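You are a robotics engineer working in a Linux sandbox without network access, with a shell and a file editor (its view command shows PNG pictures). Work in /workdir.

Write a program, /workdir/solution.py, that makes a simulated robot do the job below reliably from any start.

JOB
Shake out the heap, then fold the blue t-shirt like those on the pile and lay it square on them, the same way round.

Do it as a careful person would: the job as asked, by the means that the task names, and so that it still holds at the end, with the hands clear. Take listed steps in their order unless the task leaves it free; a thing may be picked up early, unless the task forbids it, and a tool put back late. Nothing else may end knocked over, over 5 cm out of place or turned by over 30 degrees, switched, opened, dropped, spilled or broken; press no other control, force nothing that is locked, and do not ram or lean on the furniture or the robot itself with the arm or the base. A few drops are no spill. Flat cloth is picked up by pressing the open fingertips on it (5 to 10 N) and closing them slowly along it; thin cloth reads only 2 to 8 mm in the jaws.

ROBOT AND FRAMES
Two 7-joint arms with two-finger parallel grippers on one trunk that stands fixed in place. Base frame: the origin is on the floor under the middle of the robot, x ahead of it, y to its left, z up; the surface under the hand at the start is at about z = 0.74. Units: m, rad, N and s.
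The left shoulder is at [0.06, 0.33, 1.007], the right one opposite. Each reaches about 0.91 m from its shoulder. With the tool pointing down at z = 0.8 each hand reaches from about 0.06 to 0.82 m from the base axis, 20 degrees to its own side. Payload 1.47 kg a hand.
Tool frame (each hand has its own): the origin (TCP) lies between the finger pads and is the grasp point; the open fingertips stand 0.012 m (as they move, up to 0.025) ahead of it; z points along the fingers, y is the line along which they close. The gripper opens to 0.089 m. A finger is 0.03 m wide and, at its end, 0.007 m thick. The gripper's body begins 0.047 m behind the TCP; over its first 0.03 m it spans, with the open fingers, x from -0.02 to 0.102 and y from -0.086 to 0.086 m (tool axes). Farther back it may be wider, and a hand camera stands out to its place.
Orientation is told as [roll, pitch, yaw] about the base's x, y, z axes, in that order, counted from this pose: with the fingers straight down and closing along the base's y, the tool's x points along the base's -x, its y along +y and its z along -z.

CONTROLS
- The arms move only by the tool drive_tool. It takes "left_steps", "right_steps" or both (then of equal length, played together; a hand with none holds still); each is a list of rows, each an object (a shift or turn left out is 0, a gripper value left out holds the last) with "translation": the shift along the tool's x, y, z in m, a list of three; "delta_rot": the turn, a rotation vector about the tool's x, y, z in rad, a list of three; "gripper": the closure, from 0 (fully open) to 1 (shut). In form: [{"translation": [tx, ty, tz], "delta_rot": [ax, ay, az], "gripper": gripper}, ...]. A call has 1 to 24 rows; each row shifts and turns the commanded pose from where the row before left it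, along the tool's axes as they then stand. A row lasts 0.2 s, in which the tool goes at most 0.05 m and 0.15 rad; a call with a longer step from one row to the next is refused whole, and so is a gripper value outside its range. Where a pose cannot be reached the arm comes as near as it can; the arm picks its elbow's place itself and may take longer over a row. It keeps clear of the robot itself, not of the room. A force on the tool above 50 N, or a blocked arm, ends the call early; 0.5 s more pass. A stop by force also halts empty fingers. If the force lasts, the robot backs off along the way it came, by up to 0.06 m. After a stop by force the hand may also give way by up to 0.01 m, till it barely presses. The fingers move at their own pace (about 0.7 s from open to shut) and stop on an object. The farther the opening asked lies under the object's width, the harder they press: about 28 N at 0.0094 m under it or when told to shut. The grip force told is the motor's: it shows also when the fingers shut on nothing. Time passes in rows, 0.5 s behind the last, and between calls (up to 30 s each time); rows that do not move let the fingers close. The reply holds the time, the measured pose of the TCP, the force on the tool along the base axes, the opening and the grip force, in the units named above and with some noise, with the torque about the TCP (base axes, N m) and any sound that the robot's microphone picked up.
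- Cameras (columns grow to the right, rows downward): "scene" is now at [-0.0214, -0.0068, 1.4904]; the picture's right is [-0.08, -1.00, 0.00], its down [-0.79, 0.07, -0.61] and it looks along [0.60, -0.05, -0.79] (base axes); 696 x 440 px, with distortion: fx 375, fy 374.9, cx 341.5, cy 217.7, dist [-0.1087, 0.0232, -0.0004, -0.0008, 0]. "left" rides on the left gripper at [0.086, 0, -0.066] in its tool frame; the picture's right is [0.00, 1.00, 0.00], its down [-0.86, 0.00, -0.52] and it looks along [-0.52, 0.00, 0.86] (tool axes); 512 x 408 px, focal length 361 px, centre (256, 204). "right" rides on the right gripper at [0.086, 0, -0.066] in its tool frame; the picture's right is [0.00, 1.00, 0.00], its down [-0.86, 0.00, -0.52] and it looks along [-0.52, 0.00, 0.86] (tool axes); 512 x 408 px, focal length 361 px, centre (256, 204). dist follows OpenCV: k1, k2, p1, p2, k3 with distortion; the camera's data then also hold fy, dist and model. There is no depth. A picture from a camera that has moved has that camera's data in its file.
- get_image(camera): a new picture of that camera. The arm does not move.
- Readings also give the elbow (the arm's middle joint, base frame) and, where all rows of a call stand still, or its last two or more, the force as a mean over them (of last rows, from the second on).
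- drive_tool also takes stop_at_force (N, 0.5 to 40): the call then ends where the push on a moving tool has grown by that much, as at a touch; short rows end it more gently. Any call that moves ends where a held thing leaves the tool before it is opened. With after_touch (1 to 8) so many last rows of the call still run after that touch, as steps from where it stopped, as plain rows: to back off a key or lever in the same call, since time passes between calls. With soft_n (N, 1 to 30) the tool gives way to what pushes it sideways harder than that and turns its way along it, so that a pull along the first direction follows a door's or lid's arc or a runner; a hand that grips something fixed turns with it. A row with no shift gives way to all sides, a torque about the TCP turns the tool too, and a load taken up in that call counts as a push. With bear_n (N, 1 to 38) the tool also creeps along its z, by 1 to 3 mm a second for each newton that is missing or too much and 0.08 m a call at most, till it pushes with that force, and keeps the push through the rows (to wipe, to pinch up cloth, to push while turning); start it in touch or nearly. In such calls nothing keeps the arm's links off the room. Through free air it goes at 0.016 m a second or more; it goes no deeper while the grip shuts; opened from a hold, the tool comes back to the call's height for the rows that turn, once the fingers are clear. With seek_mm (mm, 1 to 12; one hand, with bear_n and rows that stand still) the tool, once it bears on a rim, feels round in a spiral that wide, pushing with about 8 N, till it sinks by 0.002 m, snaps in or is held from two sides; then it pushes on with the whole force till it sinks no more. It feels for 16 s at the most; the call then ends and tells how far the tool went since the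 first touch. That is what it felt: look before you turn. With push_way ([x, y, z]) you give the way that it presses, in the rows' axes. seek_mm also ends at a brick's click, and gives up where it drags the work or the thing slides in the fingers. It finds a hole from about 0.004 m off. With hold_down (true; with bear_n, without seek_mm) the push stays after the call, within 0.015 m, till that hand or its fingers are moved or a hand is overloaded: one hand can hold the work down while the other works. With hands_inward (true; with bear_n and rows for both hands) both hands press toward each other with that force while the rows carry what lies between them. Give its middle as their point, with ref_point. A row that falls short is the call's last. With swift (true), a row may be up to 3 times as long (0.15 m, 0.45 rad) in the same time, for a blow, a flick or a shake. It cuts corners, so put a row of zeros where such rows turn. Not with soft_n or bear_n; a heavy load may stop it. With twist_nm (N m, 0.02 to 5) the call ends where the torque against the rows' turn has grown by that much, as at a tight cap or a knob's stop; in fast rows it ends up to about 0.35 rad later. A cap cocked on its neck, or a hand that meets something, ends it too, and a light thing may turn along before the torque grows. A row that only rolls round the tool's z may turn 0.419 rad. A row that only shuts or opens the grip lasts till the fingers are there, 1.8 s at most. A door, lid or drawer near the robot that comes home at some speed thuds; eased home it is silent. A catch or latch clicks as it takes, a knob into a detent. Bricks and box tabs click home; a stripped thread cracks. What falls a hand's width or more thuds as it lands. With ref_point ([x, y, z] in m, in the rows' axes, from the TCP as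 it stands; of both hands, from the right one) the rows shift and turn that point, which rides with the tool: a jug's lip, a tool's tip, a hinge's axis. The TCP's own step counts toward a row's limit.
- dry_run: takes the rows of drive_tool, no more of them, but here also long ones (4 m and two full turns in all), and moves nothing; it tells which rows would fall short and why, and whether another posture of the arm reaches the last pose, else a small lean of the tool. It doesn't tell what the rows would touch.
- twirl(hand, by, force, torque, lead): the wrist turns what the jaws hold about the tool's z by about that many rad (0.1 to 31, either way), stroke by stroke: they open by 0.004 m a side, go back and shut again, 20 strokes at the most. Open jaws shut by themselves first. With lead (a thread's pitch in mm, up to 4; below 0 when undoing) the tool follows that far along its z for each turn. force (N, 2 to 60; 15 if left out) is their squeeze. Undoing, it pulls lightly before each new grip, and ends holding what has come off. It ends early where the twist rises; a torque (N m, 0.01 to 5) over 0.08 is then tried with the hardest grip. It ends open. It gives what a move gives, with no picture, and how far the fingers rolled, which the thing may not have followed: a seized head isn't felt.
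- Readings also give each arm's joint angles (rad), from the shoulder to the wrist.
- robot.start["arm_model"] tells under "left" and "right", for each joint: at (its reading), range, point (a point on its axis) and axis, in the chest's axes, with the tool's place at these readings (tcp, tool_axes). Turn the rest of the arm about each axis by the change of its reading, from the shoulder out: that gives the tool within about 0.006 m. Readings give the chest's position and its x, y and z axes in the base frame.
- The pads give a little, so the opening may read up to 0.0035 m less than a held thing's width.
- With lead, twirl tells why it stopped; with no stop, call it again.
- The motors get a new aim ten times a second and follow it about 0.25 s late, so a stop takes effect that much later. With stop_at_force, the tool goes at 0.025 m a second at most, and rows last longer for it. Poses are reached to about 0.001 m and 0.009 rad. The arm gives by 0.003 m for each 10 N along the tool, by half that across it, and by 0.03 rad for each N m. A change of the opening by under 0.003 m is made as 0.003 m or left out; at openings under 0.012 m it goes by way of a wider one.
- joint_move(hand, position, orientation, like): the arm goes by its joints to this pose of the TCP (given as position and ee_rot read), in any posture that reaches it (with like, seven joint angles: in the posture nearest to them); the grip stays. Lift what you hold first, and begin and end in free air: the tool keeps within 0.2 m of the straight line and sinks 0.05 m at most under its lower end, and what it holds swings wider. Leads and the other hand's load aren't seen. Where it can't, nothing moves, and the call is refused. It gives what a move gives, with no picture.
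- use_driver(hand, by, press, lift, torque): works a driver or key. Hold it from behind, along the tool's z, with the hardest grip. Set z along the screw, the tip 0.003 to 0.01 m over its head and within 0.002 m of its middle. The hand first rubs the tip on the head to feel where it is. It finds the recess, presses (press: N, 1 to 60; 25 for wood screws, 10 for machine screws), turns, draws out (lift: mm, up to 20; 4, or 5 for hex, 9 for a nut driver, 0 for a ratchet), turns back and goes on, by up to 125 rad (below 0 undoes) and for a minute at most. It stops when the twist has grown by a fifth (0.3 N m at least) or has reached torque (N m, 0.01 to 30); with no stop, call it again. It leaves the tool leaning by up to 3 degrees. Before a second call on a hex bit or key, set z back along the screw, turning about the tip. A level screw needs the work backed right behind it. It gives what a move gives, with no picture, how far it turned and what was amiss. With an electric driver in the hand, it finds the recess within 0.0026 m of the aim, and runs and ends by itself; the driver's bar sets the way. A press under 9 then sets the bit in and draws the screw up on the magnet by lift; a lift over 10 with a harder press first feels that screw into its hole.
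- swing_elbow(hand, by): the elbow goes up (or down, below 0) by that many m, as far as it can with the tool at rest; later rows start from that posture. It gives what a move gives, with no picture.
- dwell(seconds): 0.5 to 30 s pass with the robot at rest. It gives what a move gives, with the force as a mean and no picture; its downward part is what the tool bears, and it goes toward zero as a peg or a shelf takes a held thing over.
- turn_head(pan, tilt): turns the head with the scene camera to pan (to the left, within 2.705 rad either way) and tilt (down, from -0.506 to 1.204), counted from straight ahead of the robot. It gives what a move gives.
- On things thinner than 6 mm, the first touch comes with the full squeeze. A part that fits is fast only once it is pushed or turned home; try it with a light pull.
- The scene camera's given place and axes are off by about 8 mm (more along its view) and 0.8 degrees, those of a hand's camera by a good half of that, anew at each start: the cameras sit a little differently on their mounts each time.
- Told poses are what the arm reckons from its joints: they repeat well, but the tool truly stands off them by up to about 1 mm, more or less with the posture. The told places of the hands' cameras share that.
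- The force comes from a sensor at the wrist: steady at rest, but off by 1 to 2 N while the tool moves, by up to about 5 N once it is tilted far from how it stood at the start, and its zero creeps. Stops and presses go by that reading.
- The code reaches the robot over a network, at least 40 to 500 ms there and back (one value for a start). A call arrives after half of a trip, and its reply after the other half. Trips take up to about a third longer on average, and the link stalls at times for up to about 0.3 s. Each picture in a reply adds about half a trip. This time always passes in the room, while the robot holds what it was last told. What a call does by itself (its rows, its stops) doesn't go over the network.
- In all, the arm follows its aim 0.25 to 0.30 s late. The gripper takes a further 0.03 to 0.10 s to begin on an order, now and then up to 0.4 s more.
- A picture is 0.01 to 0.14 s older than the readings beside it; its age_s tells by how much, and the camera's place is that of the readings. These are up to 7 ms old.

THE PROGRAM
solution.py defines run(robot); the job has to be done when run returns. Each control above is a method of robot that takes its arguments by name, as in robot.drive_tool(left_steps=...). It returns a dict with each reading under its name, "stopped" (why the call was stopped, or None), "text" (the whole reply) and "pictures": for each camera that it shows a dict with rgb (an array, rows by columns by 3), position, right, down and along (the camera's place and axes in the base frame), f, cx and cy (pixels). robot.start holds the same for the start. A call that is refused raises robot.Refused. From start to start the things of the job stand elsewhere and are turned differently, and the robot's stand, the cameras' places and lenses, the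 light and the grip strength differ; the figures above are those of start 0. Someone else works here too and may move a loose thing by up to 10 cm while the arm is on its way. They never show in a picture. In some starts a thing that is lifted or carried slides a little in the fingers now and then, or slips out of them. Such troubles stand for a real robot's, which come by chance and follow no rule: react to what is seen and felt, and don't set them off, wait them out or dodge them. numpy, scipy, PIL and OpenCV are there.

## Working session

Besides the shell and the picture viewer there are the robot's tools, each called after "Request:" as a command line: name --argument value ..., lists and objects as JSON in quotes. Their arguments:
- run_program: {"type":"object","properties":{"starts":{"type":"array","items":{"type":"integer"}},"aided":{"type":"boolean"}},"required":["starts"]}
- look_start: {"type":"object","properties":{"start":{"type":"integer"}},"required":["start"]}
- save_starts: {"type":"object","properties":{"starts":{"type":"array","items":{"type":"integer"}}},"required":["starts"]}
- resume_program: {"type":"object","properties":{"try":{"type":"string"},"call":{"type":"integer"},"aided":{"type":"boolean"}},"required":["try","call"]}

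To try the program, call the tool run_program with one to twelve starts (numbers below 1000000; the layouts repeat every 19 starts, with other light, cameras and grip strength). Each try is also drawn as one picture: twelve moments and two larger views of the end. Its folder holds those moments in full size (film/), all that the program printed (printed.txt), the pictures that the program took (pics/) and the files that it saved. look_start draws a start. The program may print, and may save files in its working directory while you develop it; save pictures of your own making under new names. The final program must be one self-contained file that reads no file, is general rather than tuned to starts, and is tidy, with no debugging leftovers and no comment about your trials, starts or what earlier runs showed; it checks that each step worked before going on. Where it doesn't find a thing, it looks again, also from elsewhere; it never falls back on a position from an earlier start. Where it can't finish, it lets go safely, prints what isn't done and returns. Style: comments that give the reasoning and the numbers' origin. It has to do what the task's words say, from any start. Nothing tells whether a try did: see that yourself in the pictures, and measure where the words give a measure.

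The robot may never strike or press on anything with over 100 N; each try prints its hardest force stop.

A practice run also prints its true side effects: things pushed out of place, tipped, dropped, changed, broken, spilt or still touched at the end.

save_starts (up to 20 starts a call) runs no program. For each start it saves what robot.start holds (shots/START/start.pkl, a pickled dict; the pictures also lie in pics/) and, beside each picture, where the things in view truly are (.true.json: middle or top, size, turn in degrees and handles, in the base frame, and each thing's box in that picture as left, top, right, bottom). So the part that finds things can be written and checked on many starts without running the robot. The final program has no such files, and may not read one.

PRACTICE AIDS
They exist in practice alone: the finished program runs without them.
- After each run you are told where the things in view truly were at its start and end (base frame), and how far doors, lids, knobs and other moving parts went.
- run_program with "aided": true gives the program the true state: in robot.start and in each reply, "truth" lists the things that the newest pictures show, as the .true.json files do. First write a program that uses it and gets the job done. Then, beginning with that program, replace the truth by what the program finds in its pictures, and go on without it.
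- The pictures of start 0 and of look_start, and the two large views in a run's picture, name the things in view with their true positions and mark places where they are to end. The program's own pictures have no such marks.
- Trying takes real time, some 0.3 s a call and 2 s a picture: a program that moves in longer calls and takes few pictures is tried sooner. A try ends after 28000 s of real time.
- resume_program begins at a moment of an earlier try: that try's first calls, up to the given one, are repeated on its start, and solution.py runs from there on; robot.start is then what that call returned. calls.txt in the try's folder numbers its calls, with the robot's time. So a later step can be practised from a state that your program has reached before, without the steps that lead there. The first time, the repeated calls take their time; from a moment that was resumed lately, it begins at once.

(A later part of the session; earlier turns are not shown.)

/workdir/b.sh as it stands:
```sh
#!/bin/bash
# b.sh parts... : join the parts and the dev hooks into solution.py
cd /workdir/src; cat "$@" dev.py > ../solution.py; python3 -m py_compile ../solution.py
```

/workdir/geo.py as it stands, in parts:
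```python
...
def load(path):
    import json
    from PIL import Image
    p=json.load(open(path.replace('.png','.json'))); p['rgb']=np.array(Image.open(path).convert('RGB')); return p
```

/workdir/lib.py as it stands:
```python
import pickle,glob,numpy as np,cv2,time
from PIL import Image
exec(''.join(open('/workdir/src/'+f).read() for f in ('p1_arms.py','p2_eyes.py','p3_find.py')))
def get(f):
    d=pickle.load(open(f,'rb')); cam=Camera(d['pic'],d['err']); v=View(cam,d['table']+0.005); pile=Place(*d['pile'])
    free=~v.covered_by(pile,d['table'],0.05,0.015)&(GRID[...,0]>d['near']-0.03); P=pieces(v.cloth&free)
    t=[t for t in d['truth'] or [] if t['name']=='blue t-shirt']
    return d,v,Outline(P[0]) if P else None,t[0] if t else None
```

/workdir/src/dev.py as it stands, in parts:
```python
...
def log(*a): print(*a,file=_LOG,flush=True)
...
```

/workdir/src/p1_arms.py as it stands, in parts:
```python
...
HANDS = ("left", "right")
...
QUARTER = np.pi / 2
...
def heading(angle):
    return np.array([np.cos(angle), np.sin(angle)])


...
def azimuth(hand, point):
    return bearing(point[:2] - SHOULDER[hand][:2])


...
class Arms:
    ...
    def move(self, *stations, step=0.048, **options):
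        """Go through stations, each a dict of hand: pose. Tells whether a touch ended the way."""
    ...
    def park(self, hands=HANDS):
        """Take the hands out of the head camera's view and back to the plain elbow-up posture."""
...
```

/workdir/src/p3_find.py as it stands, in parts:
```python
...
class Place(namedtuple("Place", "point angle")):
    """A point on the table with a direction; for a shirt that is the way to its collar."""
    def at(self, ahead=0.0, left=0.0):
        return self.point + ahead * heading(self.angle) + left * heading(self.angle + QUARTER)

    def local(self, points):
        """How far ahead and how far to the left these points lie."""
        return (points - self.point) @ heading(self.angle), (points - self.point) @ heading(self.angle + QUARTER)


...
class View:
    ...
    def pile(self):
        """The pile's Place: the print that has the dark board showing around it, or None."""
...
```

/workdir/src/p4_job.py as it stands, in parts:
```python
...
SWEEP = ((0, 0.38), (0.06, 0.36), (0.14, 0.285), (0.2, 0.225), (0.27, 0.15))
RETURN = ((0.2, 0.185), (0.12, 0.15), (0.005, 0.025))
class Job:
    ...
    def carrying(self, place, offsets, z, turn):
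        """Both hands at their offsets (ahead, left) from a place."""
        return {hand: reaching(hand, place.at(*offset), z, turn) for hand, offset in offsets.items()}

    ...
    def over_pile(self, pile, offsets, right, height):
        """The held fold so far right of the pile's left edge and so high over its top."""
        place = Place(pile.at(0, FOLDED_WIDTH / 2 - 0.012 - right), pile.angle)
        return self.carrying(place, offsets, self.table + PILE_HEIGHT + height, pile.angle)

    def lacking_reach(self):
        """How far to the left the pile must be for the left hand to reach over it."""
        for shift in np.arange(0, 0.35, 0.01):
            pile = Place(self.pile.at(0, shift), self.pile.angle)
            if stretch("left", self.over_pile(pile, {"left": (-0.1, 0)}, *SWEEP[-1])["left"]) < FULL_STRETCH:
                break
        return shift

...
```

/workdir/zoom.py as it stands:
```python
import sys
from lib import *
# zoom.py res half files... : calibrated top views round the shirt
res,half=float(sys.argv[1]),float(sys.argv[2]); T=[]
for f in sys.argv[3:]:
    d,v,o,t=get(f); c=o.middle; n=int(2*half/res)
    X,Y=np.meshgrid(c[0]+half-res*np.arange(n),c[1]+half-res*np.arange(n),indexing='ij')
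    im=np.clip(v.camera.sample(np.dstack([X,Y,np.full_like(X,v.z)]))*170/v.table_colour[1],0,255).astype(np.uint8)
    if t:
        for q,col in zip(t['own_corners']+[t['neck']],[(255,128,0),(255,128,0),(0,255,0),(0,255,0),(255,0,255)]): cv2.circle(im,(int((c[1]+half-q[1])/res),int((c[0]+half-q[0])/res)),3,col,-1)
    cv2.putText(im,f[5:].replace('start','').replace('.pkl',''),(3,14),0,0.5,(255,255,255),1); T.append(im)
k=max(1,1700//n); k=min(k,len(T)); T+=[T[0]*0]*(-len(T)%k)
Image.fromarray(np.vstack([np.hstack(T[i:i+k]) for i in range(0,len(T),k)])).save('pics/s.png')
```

View /workdir/pics/s.png

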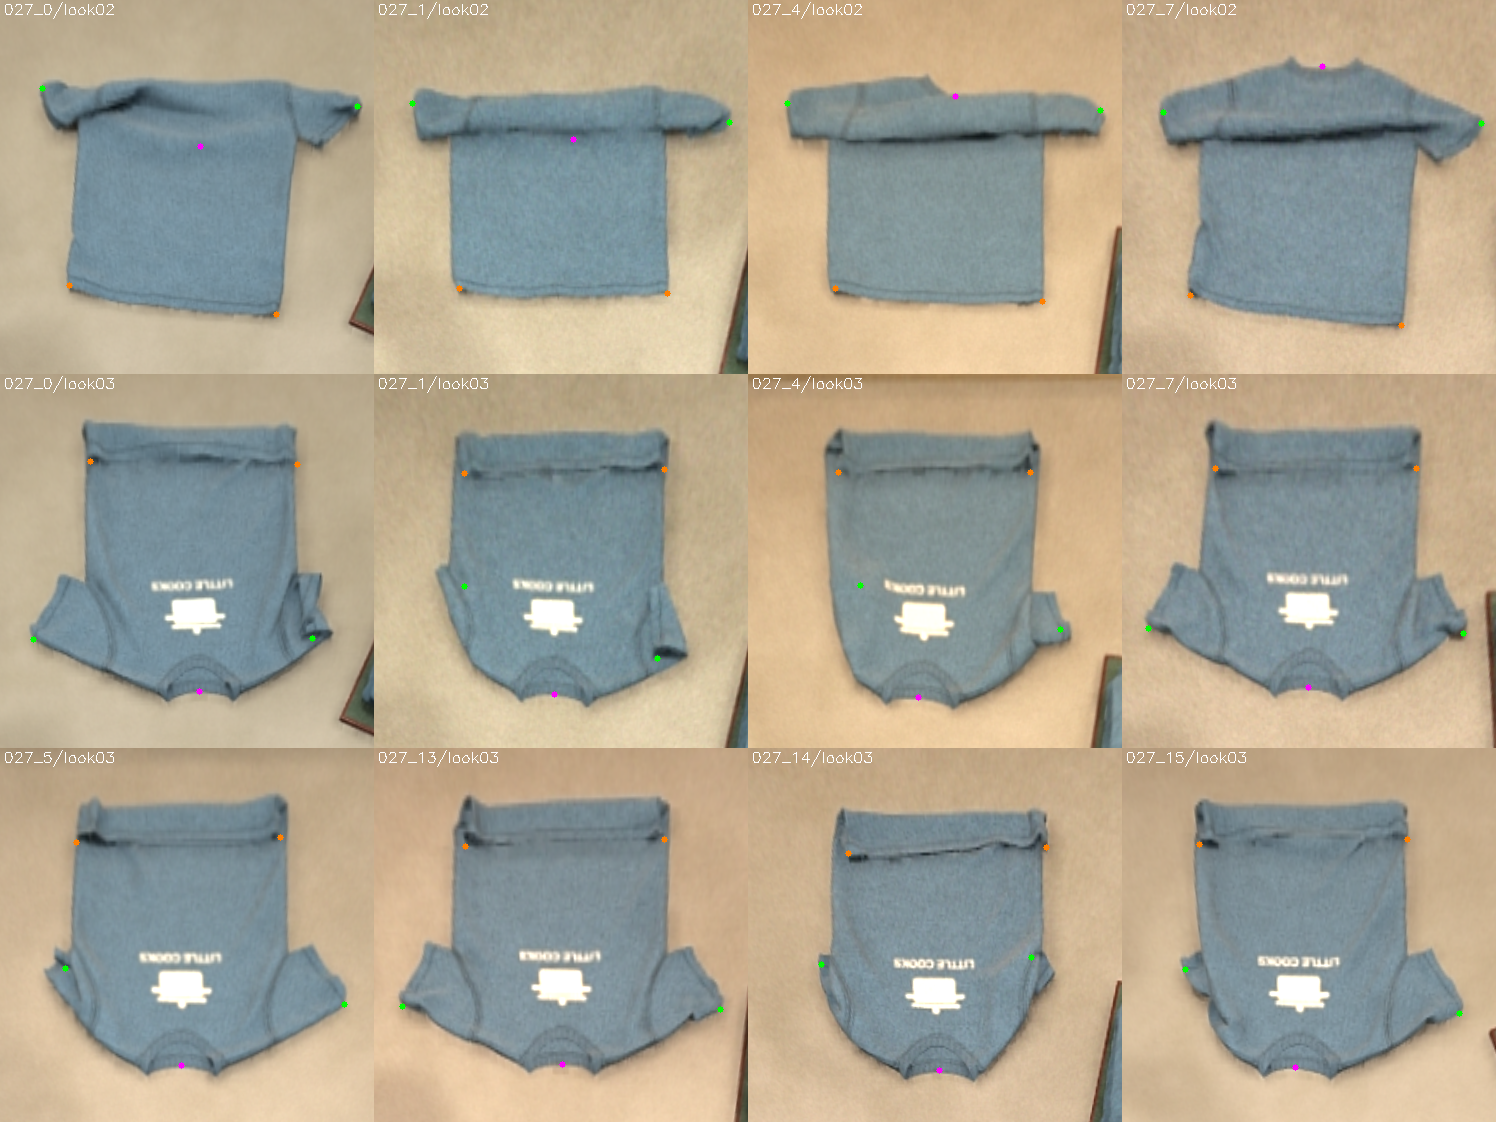

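```bash
cd /workdir; python3 zoom.py 0.0014 0.27 runs/027_start{0,1,4,7,5,13,14,15,6,17}/look04.pkl; python3 - <<'E'
exec(open('/workdir/lib.py').read())
for s in (0,1,4,5,7,13,14):
    d=pickle.load(open(f'/workdir/runs/027_start{s}/final0.pkl','rb')); T=d['truth']
    p=[t for t in T if t['name'].startswith('folded')]; t=[t for t in T if t['name']=='blue t-shirt'][0]
    P=Place(np.array(p[0]['centre'][:2]),np.radians(p[0]['yaw']+90)) if p else Place(*d['pile'])
    f=lambda q: np.round(np.array(P.local(np.array(q)[...,:2])).T,3).tolist()
    print(s,'corners',f(t['corners']),'neck',f(t['neck']),'ctr',f(t['centre']),'top',t['top_z'],t['lies_open'], 'est',f(d['pile'][0]))
E
```

```text
0 corners [[-0.126, -0.118], [0.115, -0.111], [0.121, 0.107], [-0.114, 0.109]] neck [0.086, 0.002] ctr [-0.022, -0.002] top 0.831 0.33 est [-0.001, -0.0]
1 corners [[-0.1, -0.1], [0.119, -0.093], [0.122, 0.11], [-0.117, 0.101]] neck [0.096, -0.003] ctr [-0.011, 0.005] top 0.842 0.3 est [0.0, 0.0]
4 corners [[-0.088, -0.092], [0.115, -0.099], [0.119, 0.112], [-0.113, 0.113]] neck [0.105, -0.001] ctr [-0.008, 0.005] top 0.854 0.29 est [-0.001, 0.001]
5 corners [[-0.117, -0.116], [0.113, -0.099], [0.122, 0.11], [-0.113, 0.113]] neck [0.095, 0.004] ctr [-0.013, -0.002] top 0.827 0.33 est [-0.0, 0.0]
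7 corners [[-0.128, 0.1], [-0.122, -0.101], [0.113, -0.102], [0.12, 0.107]] neck [0.086, -0.008] ctr [-0.022, 0.002] top 0.843 0.3 est [-0.0, 0.0]
13 corners [[-0.133, -0.101], [0.105, -0.105], [0.126, 0.107], [-0.118, 0.108]] neck [0.093, 0.004] ctr [-0.02, 0.0] top 0.829 0.31 est [0.0, 0.001]
14 corners [[-0.116, -0.112], [0.109, -0.1], [0.115, 0.102], [-0.131, 0.099]] neck [0.097, -0.007] ctr [-0.019, -0.0] top 0.837 0.31 est [-0.001, -0.004]
```

View /workdir/pics/s.png

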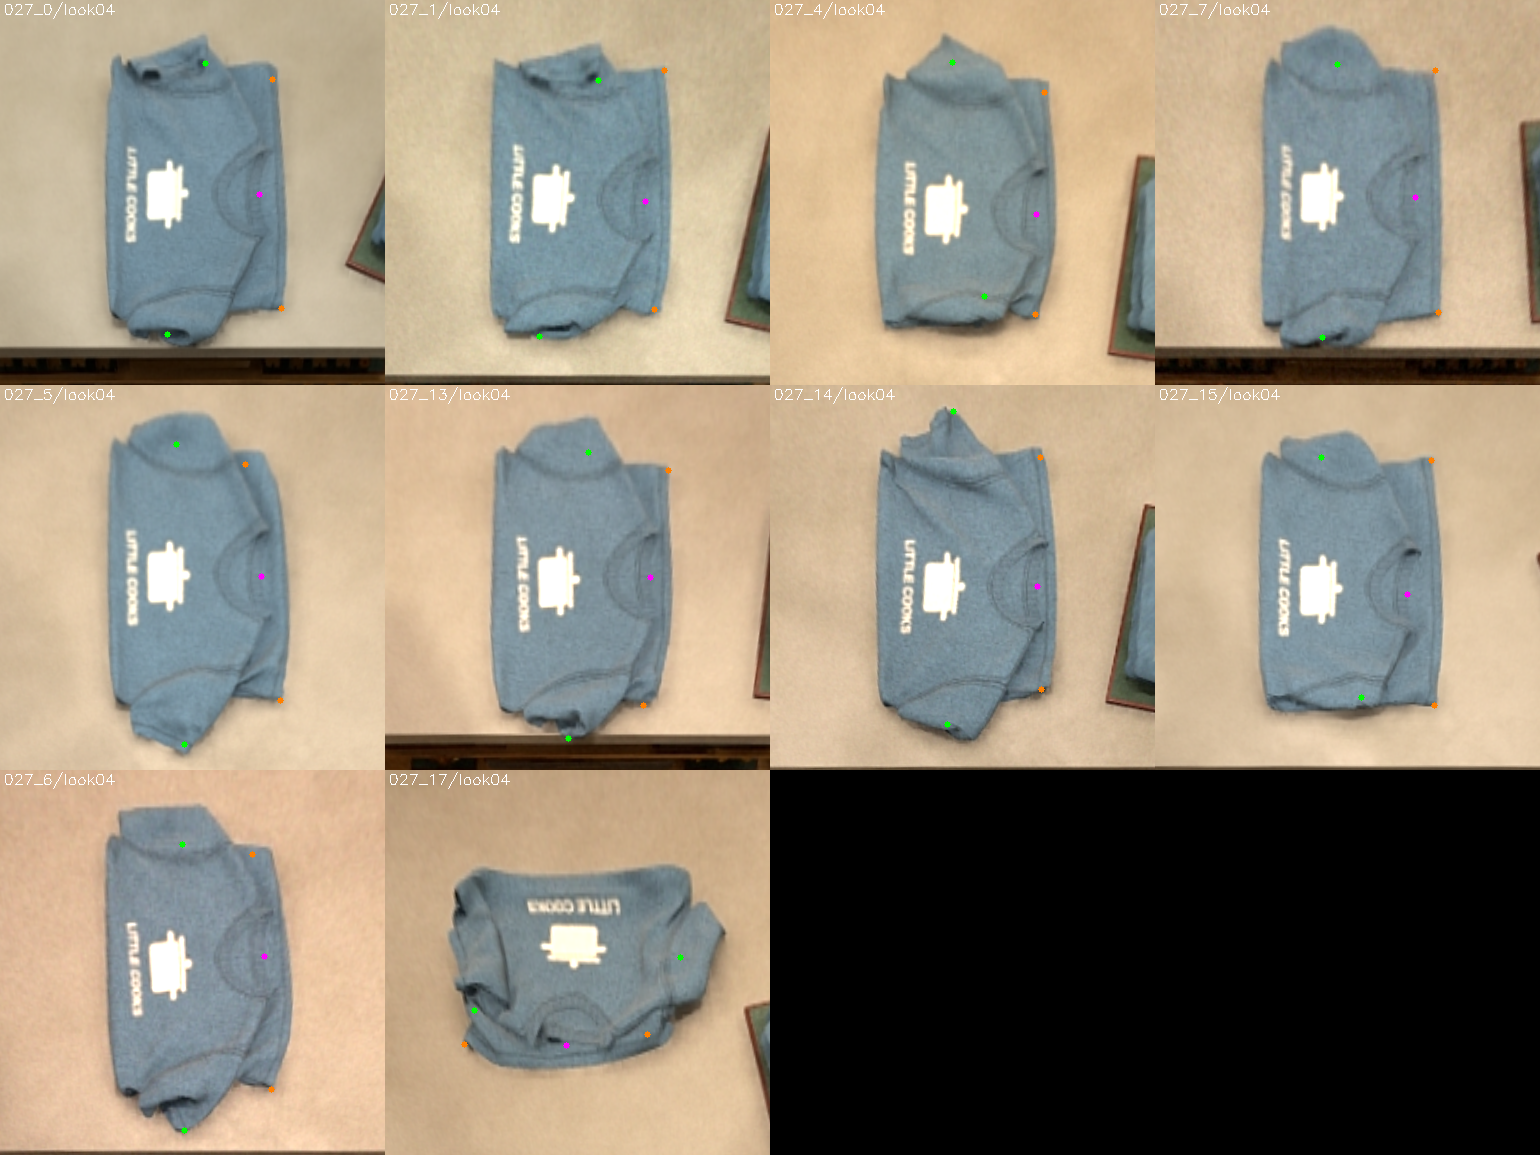

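```bash
cd /workdir; ls runs/027_start4/pics runs/027_start4/film; python3 - <<'E'
from PIL import Image
import glob
ims=[]
for s in (0,1,4,5,7,13,14,15):
    f=sorted(glob.glob(f'/workdir/runs/027_start{s}/pics/*scene.png'))
    print(s,[x.split('/')[-1][:3] for x in f])
E
tail -22 runs/027_start4/log.txt | cut -c1-220; grep -A3 -B6 '!! stopped in row 16' runs/027_start17/log.txt | cut -c1-420
```

```text
runs/027_start4/film:
00_0s.png
01_14s.png
02_28s.png
03_42s.png
04_57s.png
05_77s.png
06_91s.png
07_103s.png
08_120s.png
09_144s.png
10_159s.png
11_180s.png

runs/027_start4/pics:
000_left.json
000_left.png
000_right.json
000_right.png
000_scene.json
000_scene.png
007_scene.json
007_scene.png
009_scene.json
009_scene.png
011_scene.json
011_scene.png
015_scene.json
015_scene.png
026_scene.json
026_scene.png
045_scene.json
045_scene.png
056_scene.json
056_scene.png
065_scene.json
065_scene.png
078_scene.json
078_scene.png
084_scene.json
084_scene.png
092_scene.json
092_scene.png
094_right.json
094_right.png
0 ['000', '006', '008', '010', '014', '025', '044', '055', '064', '077', '083', '091']
1 ['000', '007', '009', '011', '015', '026', '045', '056', '065', '078', '084', '092']
4 ['000', '007', '009', '011', '015', '026', '045', '056', '065', '078', '084', '092']
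5 ['000', '006', '008', '010', '014', '025', '044', '055', '064', '077', '084', '090', '098', '108']
7 ['000', '006', '008', '010', '014', '025', '044', '055', '064', '077', '084', '090', '098', '108']
13 ['000', '007', '009', '011', '015', '026', '045', '056', '065', '078', '084', '092']
14 ['000', '007', '009', '011', '015', '026', '046', '057', '066', '079', '085', '093']
15 ['000', '006', '008', '010', '014', '025', '044', '055', '064', '077', '084', '090']
   t=141.1/1127 | l [0.368, 0.109, 0.757] tn -0.00 ln 0.00 e 3 F [-0.1, 0.1, -0.1] w 30.0 | r [0.675, 0.108, 0.755] tn -0.00 ln 0.24 e 3 F [0.6, -0.4, 0.3] w 29.5
   t=143.6/1138 | l [0.368, 0.109, 0.928] tn -0.00 ln 0.00 e 3 F [-0.3, 0.1, -0.1] w 30.0 | r [0.675, 0.108, 0.924] tn -0.00 ln 0.32 e 3 F [0.2, -0.2, 0.1] w 29.5
   park left 145.3 [-0.468, -0.01, -0.096, 1.655, 0.003, 1.501, -0.002]
   park right 147.3 [-0.503, -0.017, -0.056, 1.669, -0.002, 1.487, 0.005]
LOOK 4
  TRUTH [[0.681, -0.11, 0.742], [0.37, -0.097, 0.742], [0.395, -0.026, 0.755], [0.723, 0.019, 0.741]] neck [0.51, -0.099, 0.747] top 0.783 open 0.49
  halved? slope -1.3 crease -0.045 len 0.25 rough 0.0025 ang -91.4
   t=153.9/1161 | l [0.629, 0.102, 0.743] tn -1.58 ln 0.01 e 4 F [-0.5, 0.8, 7.0] w 40.0 | r [0.621, -0.079, 0.744] tn -1.58 ln 0.01 e 4 F [0.8, 0.1, 2.0] w 39.5
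   t=154.8/1173 | l [0.629, 0.102, 0.745] tn -1.58 ln 0.01 e 5 F [-0.2, 0.4, 6.1] w 11.5 | r [0.621, -0.079, 0.745] tn -1.58 ln 0.01 e 4 F [0.2, 0.3, 1.7] w 9.5
   t=155.9/1191 | l [0.627, 0.103, 0.808] tn -1.58 ln 0.00 e 3 F [-0.6, -0.2, -1.0] w 6.5 | r [0.621, -0.081, 0.811] tn -1.58 ln 0.01 e 3 F [0.7, 0.0, -0.2] w 6.0
   t=159.2/1265 | l [0.411, -0.036, 1.167] tn -0.86 ln 0.00 e 4 F [-0.1, -0.3, -0.6] w 6.0 | r [0.533, -0.175, 1.171] tn -0.86 ln 0.00 e 2 F [0.0, 0.4, -0.2] w 5.3
  TRUTH [[0.556, -0.196, 1.122], [0.548, -0.205, 0.912], [0.463, -0.155, 0.808], [0.502, -0.102, 1.042]] neck [0.54, -0.2, 1.076] top 1.189 open 0.1
   t=164.7/1367 | l [0.302, -0.495, 0.936] tn -0.13 ln 0.80 e 5 F [0.2, -0.3, -0.4] w 4.7 | r [0.488, -0.516, 0.942] tn -0.13 ln 0.00 e 3 F [-0.5, -0.3, -0.1] w 5.3
   t=168.5/1425 | l [0.336, -0.232, 0.812] tn -0.13 ln 0.01 e 3 F [-0.1, 0.0, 0.3] w 4.5 | r [0.521, -0.255, 0.817] tn -0.13 ln 0.00 e 3 F [0.0, -0.9, 0.1] w 5.3
   t=169.5/1441 | l [0.336, -0.232, 0.812] tn -0.13 ln 0.01 e 3 F [-0.5, -0.1, -0.2] w 29.5 | r [0.521, -0.255, 0.817] tn -0.13 ln 0.00 e 3 F [0.3, -0.8, 0.1] w 30.0
   t=171.2/1457 | l [0.337, -0.232, 0.981] tn -0.13 ln 0.01 e 4 F [0.2, -0.1, -0.2] w 29.5 | r [0.521, -0.255, 0.987] tn -0.13 ln 0.00 e 3 F [0.7, -0.4, -0.3] w 30.0
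   park left 173.6 [-0.443, -0.016, -0.115, 1.663, -0.002, 1.494, 0.002]
   park right 175.1 [-0.524, -0.012, -0.037, 1.658, 0.002, 1.497, -0.005]
FINAL
  TRUTH [[0.547, -0.294, 0.8], [0.529, -0.399, 0.792], [0.442, -0.302, 0.791], [0.428, -0.346, 0.796]] neck [0.535, -0.35, 0.797] top 0.854 open 0.29
   t=177.3/1468 | r [0.387, -0.328, 1.099] tn -0.14 ln 0.54 e 2 F [0.0, 0.1, 0.3] w 88.7
   park right 180.2 [-0.534, -0.017, -0.023, 1.667, 0.0, 1.491, -0.002]
   t=125.2/1073 | l [0.675, 0.349, 0.741] tn -1.53 ln 0.00 e 3 F [-0.2, 0.1, 5.8] w 40.5 | r [0.689, 0.052, 0.747] tn -1.53 ln 0.40 e 5 F [-0.1, -1.0, 4.4] w 40.5
   t=126.6/1093 | l [0.675, 0.348, 0.742] tn -1.53 ln 0.00 e 3 F [-0.4, -0.7, 5.3] w 4.0 | r [0.689, 0.051, 0.748] tn -1.53 ln 0.41 e 4 F [0.2, -0.2, 4.0] w 4.0
   t=128.6/1121 | l [0.674, 0.349, 0.811] tn -1.53 ln 0.00 e 1 F [-0.2, -0.7, -0.1] w 3.5 | r [0.688, 0.05, 0.811] tn -1.52 ln 0.16 e 1 F [0.2, -0.4, -0.2] w 4.0
   t=133.4/1180 | l [0.421, -0.017, 1.008] tn -0.00 ln 0.01 e 3 F [0.2, -0.7, -0.2] w 3.5 | r [0.725, -0.016, 1.006] tn -0.00 ln 0.36 e 1 F [-0.3, -1.2, -0.4] w 3.5
  TRUTH [[0.757, 0.009, 0.788], [0.422, -0.022, 0.767], [0.379, 0.028, 0.883], [0.776, 0.009, 0.877]] neck [0.57, -0.033, 0.8] top 1.024 open 0.13
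   t=137.3/1226 | l [0.42, 0.252, 0.768] tn 0.00 ln 0.01 e 18 F [1.8, -0.1, -0.6] w 3.5 | r [0.732, 0.252, 0.813] tn 0.01 ln 1.41 e 21 F [-2.4, -3.8, -1.2] w 3.2
   !! stopped in row 16 (right hand): the arm was blocked (hand on something outside); the commanded pose is now the measured one ['right hand out of reach, approached as far as the arm can: row 16 (row 16: the arm is stretched; short by 0.015 m and 0.122 rad)']
SETBACK stopped in row 16 (right hand): the arm was blocked (hand on something outside); the commanded pose is now the measured one
   t=138.8/1244 | l [0.421, 0.251, 0.939] tn 0.00 ln 0.01 e 1 F [1.5, -0.7, -0.9] w 3.5 | r [0.733, 0.248, 0.935] tn -0.00 ln 0.99 e 6 F [-0.8, -3.3, -1.9] w 3.2
   t=144.3/1309 | l [0.496, 0.345, 0.982] tn 0.02 ln 0.01 e 5 F [-1.5, -7.5, -0.3] w 3.5 | r [0.494, 0.042, 0.984] tn 0.45 ln 0.01 e 4 F [1.0, 6.8, 0.4] w 4.0
```

```bash
cd /workdir; python3 - <<'E'
from PIL import Image,ImageDraw
ims=[]
for s,n in ((0,83),(1,84),(4,84),(5,90),(7,90),(13,84),(14,85),(15,90)):
    i=Image.open(f'/workdir/runs/027_start{s}/pics/{n:03d}_scene.png').crop((290,0,530,260)).resize((432,468),Image.LANCZOS); ImageDraw.Draw(i).text((3,3),str(s),fill=(0,255,255)); ims.append(i)
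W=Image.new('RGB',(432*4,468*2))
for k,i in enumerate(ims): W.paste(i,(k%4*432,k//4*468))
W.save('/workdir/pics/s.png')
E
```

```text
(no output)
```

View /workdir/pics/s.png

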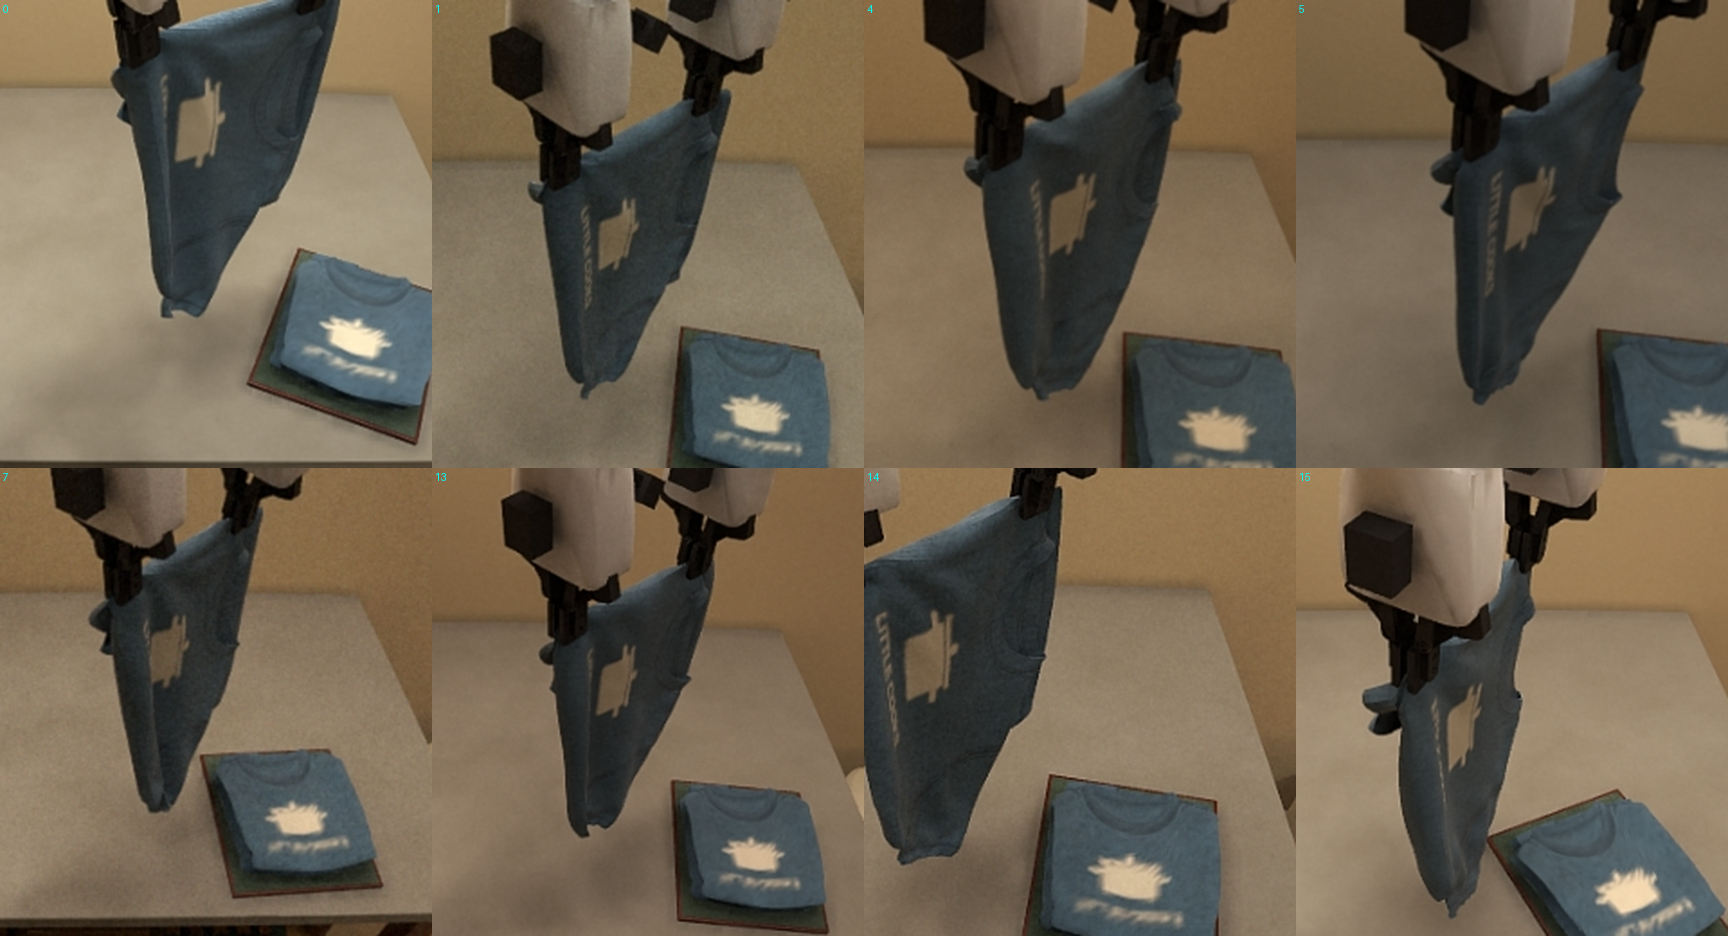

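```bash
cd /workdir; python3 - <<'E'
import pickle,glob
d=pickle.load(open(sorted(glob.glob('shots/*/start.pkl'))[0],'rb'))
m=d['arm_model']['left']
print(type(m), m.keys() if isinstance(m,dict) else '')
for k,v in (m.items() if isinstance(m,dict) else enumerate(m)): print(k,v)
E
sed -n '/LOOK 2/,/LOOK 4/p' runs/027_start0/log.txt | cut -c1-190
```

```text
<class 'dict'> dict_keys(['at', 'range', 'point', 'axis', 'slides', 'tcp', 'tool_axes'])
at [0.77423, -0.39985, -0.17017, 2.05862, -0.06615, 1.47742, -2.51659]
range [[-3.05433, 3.05433], [-2.02458, 2.05949], [-3.05433, 3.05433], [-0.05236, 3.15905], [-3.05433, 3.05433], [-1.65806, 3.10669], [-3.05433, 3.05433]]
point [[0.06, 0.33, 0.0], [0.06, 0.33, 0.0], [-0.0215, 0.4097, 0.2699], [0.0188, 0.3828, 0.29], [0.3044, 0.1836, 0.3352], [0.3044, 0.1836, 0.3352], [0.3662, 0.1392, 0.2382]]
axis [[0.0, 0.0, -1.0], [0.6992, 0.7149, 0.0], [0.2783, -0.2722, -0.9211], [0.5776, 0.8137, -0.0659], [-0.8083, 0.5813, 0.0929], [0.5839, 0.8119, -0.0001], [-0.0002, 0.0003, 1.0]]
slides [False, False, False, False, False, False, False]
tcp [0.3662, 0.1392, 0.0884]
tool_axes [[-1.0, -0.0015, -0.0002], [-0.0015, 1.0, -0.0003], [0.0002, -0.0003, -1.0]]
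LOOK 2
  TRUTH [[0.497, -0.092, 0.742], [0.543, 0.239, 0.742], [0.858, 0.282, 0.748], [0.829, -0.222, 0.754]] neck [0.765, 0.029, 0.742] top 0.778 open 0.71
  line [ 0.517 -0.359] -23.5 W [0.338 0.355 0.357 0.361 0.363 0.363 0.364 0.364 0.363 0.361 0.36 ]
  slope 16.5 offset 0.441
STATE area 0.134 hem 1.0
   t=90.9/666 | l [0.557, 0.218, 0.741] tn -0.13 ln 0.00 e 3 F [-0.5, 0.1, 6.9] w 40.4 | r [0.52, -0.07, 0.742] tn -0.13 ln 0.01 e 4 F [0.3, 0.9, 2.6] w 39.6
   t=92.3/684 | l [0.557, 0.217, 0.742] tn -0.13 ln 0.00 e 4 F [0.4, -1.4, 6.0] w 4.8 | r [0.519, -0.07, 0.743] tn -0.13 ln 0.01 e 4 F [0.6, 1.7, 0.7] w 3.6
   t=93.3/697 | l [0.555, 0.22, 0.808] tn -0.13 ln 0.01 e 4 F [-0.2, -1.6, -0.2] w 4.8 | r [0.519, -0.07, 0.812] tn -0.13 ln 0.01 e 3 F [0.6, 1.8, -0.1] w 3.6
   t=97.0/740 | l [0.552, 0.168, 1.299] tn -0.22 ln 0.39 e 2 F [0.1, -0.6, -0.6] w 4.3 | r [0.549, -0.108, 1.302] tn 0.29 ln 0.44 e 2 F [0.1, 0.7, 0.1] w 3.6
   t=100.4/777 | l [0.552, 0.168, 1.299] tn -0.22 ln 0.39 e 3 F [0.1, -0.6, -0.4] w 4.3 | r [0.55, -0.108, 1.303] tn 0.29 ln 0.44 e 3 F [0.1, 0.9, 0.2] w 3.6
   t=102.0/793 | l [0.551, 0.179, 1.3] tn -0.21 ln 0.39 e 161 F [0.3, -3.2, -0.6] w 3.6 | r [0.548, -0.12, 1.302] tn 0.28 ln 0.43 e 160 F [0.2, 3.6, 0.0] w 3.6
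   !! stopped in row 1 (left hand): the force on the tool changed by as much as was asked; the commanded pose now lies on the row's line, as far along as the tool got []
  taut 0.295 -> 0.298
   t=102.9/803 | l [0.549, 0.174, 1.261] tn -0.20 ln 0.28 e 2 F [-0.1, -1.5, 0.4] w 3.6 | r [0.55, -0.114, 1.261] tn 0.28 ln 0.33 e 1 F [-0.5, 2.3, 0.5] w 3.6
  print share 0.35
  TRUTH [[0.537, -0.128, 1.247], [0.539, 0.179, 1.247], [0.546, 0.196, 0.907], [0.571, -0.117, 0.912]] neck [0.588, 0.017, 0.839] top 1.275 open 0.18
   t=108.6/871 | l [0.78, 0.178, 0.8] tn -0.20 ln 0.20 e 5 F [0.4, -3.0, -0.2] w 3.6 | r [0.782, -0.115, 0.803] tn 0.28 ln 0.24 e 4 F [-0.2, 3.0, 0.8] w 3.6
   t=110.3/903 | l [0.9, 0.179, 0.77] tn -0.21 ln 0.75 e 6 F [0.0, -2.4, -0.2] w 3.6 | r [0.902, -0.116, 0.772] tn 0.29 ln 0.92 e 4 F [0.4, 3.1, -0.3] w 3.6
   t=111.4/914 | l [0.901, 0.182, 0.769] tn -0.21 ln 0.76 e 9 F [0.1, 0.1, -0.2] w 29.5 | r [0.902, -0.117, 0.771] tn 0.28 ln 0.92 e 5 F [0.2, 0.5, 0.1] w 29.5
   t=113.2/921 | l [0.901, 0.18, 0.939] tn -0.20 ln 0.76 e 7 F [0.0, -0.7, 0.5] w 29.5 | r [0.902, -0.117, 0.94] tn 0.28 ln 0.84 e 5 F [0.1, 0.0, 0.6] w 29.5
   park left 115.3 [-0.522, -0.017, -0.037, 1.665, -0.005, 1.492, 0.0]
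   park right 118.3 [-0.527, -0.012, -0.03, 1.66, -0.002, 1.494, 0.003]
LOOK 3
  TRUTH [[0.892, -0.14, 0.748], [0.896, 0.19, 0.747], [0.612, 0.282, 0.748], [0.613, -0.164, 0.763]] neck [0.529, 0.016, 0.742] top 0.769 open 0.82
  halved? slope 3.8 crease -0.251 len 0.435 rough 0.0021 ang -177.8
  line [ 0.517 -0.358] -23.5 W [0.336 0.339 0.343 0.348 0.358 0.366 0.373 0.381 0.353 0.357 0.368]
  slope -31.8 offset 0.416
  line [0.699 0.034] -177.8 W [0.33  0.33  0.333 0.333 0.333 0.333 0.333 0.333 0.333 0.335 0.335]
  slope -1.0 offset 0.005
   t=125.5/944 | l [0.737, 0.179, 0.742] tn -1.54 ln 0.00 e 4 F [0.3, 0.4, 3.5] w 39.6 | r [0.745, -0.118, 0.747] tn -1.54 ln 0.40 e 5 F [0.7, 0.4, 4.0] w 39.6
   t=126.7/957 | l [0.737, 0.179, 0.743] tn -1.54 ln 0.01 e 4 F [0.0, -0.4, 2.6] w 4.3 | r [0.745, -0.118, 0.748] tn -1.55 ln 0.41 e 4 F [0.3, 0.5, 4.3] w 4.0
   t=128.8/978 | l [0.736, 0.179, 0.811] tn -1.54 ln 0.01 e 2 F [0.2, 0.0, -0.4] w 4.0 | r [0.744, -0.121, 0.811] tn -1.55 ln 0.12 e 2 F [0.2, 0.7, 0.3] w 4.0
   t=134.7/1043 | l [0.423, -0.171, 1.008] tn 0.00 ln 0.01 e 5 F [0.4, 0.2, -0.6] w 4.0 | r [0.725, -0.17, 1.007] tn -0.01 ln 0.20 e 2 F [-0.2, 0.2, -0.1] w 3.6
  TRUTH [[0.761, -0.152, 0.775], [0.422, -0.141, 0.768], [0.389, -0.119, 0.885], [0.762, -0.202, 0.888]] neck [0.579, -0.182, 0.803] top 1.022 open 0.13
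   t=138.8/1096 | l [0.422, 0.108, 0.758] tn 0.00 ln 0.01 e 4 F [0.3, 0.0, -0.1] w 4.0 | r [0.726, 0.109, 0.756] tn -0.00 ln 0.44 e 2 F [-0.2, 0.6, 1.1] w 3.6
   t=140.6/1116 | l [0.422, 0.108, 0.758] tn 0.00 ln 0.01 e 4 F [0.0, 0.1, -0.2] w 30.0 | r [0.725, 0.11, 0.756] tn -0.00 ln 0.44 e 2 F [0.5, 0.5, 0.7] w 29.5
   t=143.1/1132 | l [0.422, 0.109, 0.927] tn 0.00 ln 0.01 e 4 F [0.3, 0.1, -0.2] w 30.0 | r [0.725, 0.11, 0.925] tn -0.00 ln 0.48 e 0 F [0.1, 0.6, 0.4] w 29.5
   park left 145.7 [-0.239, -0.014, -0.312, 1.66, -0.007, 1.496, 0.009]
   park right 148.4 [-0.489, -0.016, -0.063, 1.665, -0.003, 1.491, 0.005]
LOOK 4
```

```bash
cd /workdir; ls shots | tr '\n' ' '; ls shots/0 shots/0/pics 2>/dev/null; python3 - <<'E'
import json,glob
out=[]
for s in range(19):
    for f in glob.glob(f'/workdir/shots/{s}/**/*.true.json',recursive=True):
        T=json.load(open(f)); T=T if isinstance(T,list) else T.get('things',T)
        p=[t for t in T if t['name'].startswith('folded')]
        if p: out.append((s,*p[0]['centre'][:2],p[0]['yaw']+90)); break
print(out)
E
```

```text
0 1 10 11 12 13 14 15 16 17 18 2 3 4 5 6 7 8 9 shots/0:
pics
start.pkl

shots/0/pics:
000_left.json
000_left.png
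000_left.true.json
000_right.json
000_right.png
000_right.true.json
000_scene.json
000_scene.png
000_scene.true.json
[(0, 0.559, -0.37, -23.0), (1, 0.45, -0.347, -12.0), (2, 0.552, -0.362, 0.0), (3, 0.548, -0.29, -9.0), (4, 0.431, -0.336, -7.0), (5, 0.425, -0.427, -8.0), (6, 0.437, -0.57, -4.0), (7, 0.544, -0.357, 5.0), (8, 0.45, -0.354, 0.0), (9, 0.443, -0.368, 8.0), (10, 0.503, -0.324, -1.0), (11, 0.469, -0.439, 18.0), (12, 0.514, -0.293, 19.0), (13, 0.493, -0.367, -5.0), (14, 0.47, -0.216, -10.0), (15, 0.474, -0.378, 23.0), (16, 0.381, -0.335, 0.0), (17, 0.579, -0.185, 15.0), (18, 0.517, -0.34, -5.0)]
```

```bash
cd /workdir; cat > src/x1.py <<'E'

PILES=[(0, 0.559, -0.37, -23.0), (1, 0.45, -0.347, -12.0), (2, 0.552, -0.362, 0.0), (3, 0.548, -0.29, -9.0), (4, 0.431, -0.336, -7.0), (5, 0.425, -0.427, -8.0), (6, 0.437, -0.57, -4.0), (7, 0.544, -0.357, 5.0), (8, 0.45, -0.354, 0.0), (9, 0.443, -0.368, 8.0), (10, 0.503, -0.324, -1.0), (11, 0.469, -0.439, 18.0), (12, 0.514, -0.293, 19.0), (13, 0.493, -0.367, -5.0), (14, 0.47, -0.216, -10.0), (15, 0.474, -0.378, 23.0), (16, 0.381, -0.335, 0.0), (17, 0.579, -0.185, 15.0), (18, 0.517, -0.34, -5.0)]
import re
def run(robot):
    job=Job(robot); a=job.arms; a.park()
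    offs={'left':np.array([-0.108,0]),'right':np.array([0.085,0])}
    a.move(job.carrying(Place(np.array([0.5,-0.1]),-0.8),offs,1.17,-0.8))
    first=True
    for s,x,y,ang in PILES:
        job.pile=Place(np.array([x,y]),np.radians(ang)); sh=job.lacking_reach(); sh+=0.015*(sh>0)
        job.pile=Place(job.pile.at(0,sh),job.pile.angle); out=[]
        for ll,rl,rb in ((0,0,0),(0.9,0,0),(0,0.3,0),(0,0.6,0),(0,0,0.25),(0.9,0.3,0)):
            st=[job.over_pile(job.pile,offs,*q) for q in SWEEP+RETURN+((0.005,0.08),(-0.08,0.15))]
            for q in st:
                L=q['left']; n=np.linalg.norm(L.lean)
                if n<ll: q['left']=L._replace(lean=ll*heading(azimuth('left',L.tip)))
                R=q['right']; q['right']=R._replace(lean=R.lean+rl*heading(job.pile.angle+QUARTER)-rb*heading(job.pile.angle))
            rows={h+'_steps':list(map(a.row,[a.pose[h]]+[q[h] for q in st],[q[h] for q in st])) for h in HANDS}
            r=robot.dry_run(**rows)
            if first: log(r['text']); first=False
            f=re.findall(r'row (\d+): ([^;]*); short by ([\d.]+)',r['text'])
            out.append(','.join(f"{k}{'M' if 'other arm' in w else 'S' if 'stretch' in w else '?'}{float(d)*1000:.0f}" for k,w,d in f) or 'ok')
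            if f and s==15 and ll==0 and rl==0 and rb==0: log(r['text'])
        log(s,round(sh,3),' | '.join(out))
E
./b.sh p1_arms.py p2_eyes.py p3_find.py p4_job.py x1.py
```

```text
(no output)
```

Request:
run_program --starts '[0]' --aided true

```text
start 0: the program ran to its end; ended at 27 s after 117 calls; force stops 0; side effects: none; picture: runs/028_start0/film.png
truly, at the start (base frame, m): blue t-shirt middle [0.54, -0.007, 0.775], its own corners (two of the hem, then the upper outer ends) [[0.538, -0.072, 0.741], [0.515, -0.007, 0.741], [0.593, 0.087, 0.741], [0.585, -0.001, 0.741]], the middle of its top edge [0.567, -0.002, 0.816], 17% lying open; folded blue t-shirt middle [0.559, -0.37, 0.78], turned -113.0 degrees; folded blue t-shirt middle [0.57, -0.367, 0.759], turned -115.0 degrees; shirt board middle [0.566, -0.37, 0.744], turned -114.0 degrees
truly, at the end (base frame, m): blue t-shirt middle [0.54, -0.007, 0.775], its own corners (two of the hem, then the upper outer ends) [[0.538, -0.072, 0.741], [0.515, -0.007, 0.741], [0.593, 0.087, 0.741], [0.585, -0.001, 0.741]], the middle of its top edge [0.567, -0.002, 0.816], 17% lying open
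```

```bash
cd /workdir; cat runs/028_start0/log.txt | cut -c1-700
```

```text
   park left 3.7 [-0.377, -0.01, -0.183, 1.656, 0.0, 1.499, 0.002]
   park right 7.4 [-0.407, -0.014, -0.15, 1.662, -0.003, 1.496, 0.005]
   t=10.9/13 | l [0.423, -0.024, 1.168] tn -0.80 ln 0.01 e 3 F [-0.5, -0.2, -0.4] w 88.8 | r [0.559, -0.161, 1.17] tn -0.80 ln 0.04 e 1 F [0.3, -0.1, -0.2] w 88.8
every row is in reach
0 0.0 ok | ok | ok | ok | 1S66 | ok
1 0.0 ok | ok | ok | ok | 1M13,1S18 | ok
2 0.055 ok | ok | ok | ok | 2M44,1S45 | ok
3 0.0 ok | ok | ok | ok | 2M8,1S42 | ok
4 0.0 ok | ok | ok | ok | ok | ok
5 0.045 ok | ok | ok | ok | ok | ok
6 0.205 ok | ok | ok | ok | 1M20,1M17 | ok
7 0.055 ok | ok | ok | ok | 1M3,1S32 | ok
8 0.0 ok | ok | ok | ok | 1M28 | ok
9 0.035 ok | ok | ok | ok | ok | ok
10 0.0 ok | ok | ok | ok | 1M14,1S31 | ok
11 0.135 1M5 | ok | ok | ok | 1M41 | ok
12 0.0 10M54 | ok | ok | ok | 1M49,1S8 | ok
13 0.0 ok | ok | ok | ok | 1M30,1S48 | ok
14 0.0 ok | ok | ok | ok | 1S11 | ok
left hand would fall short: row 1, 2, 10 (row 1: the arm would meet the other arm; short by 0.015 m and 0.07 rad; another posture of the arm reaches the last pose)
15 0.085 1M15 | ok | ok | ok | 1M53 | ok
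16 0.0 ok | ok | ok | ok | ok | ok
17 0.0 7M19 | ok | ok | ok | 3M103,1S58 | ok
18 0.0 ok | ok | ok | ok | 2M52,1S42 | ok
```

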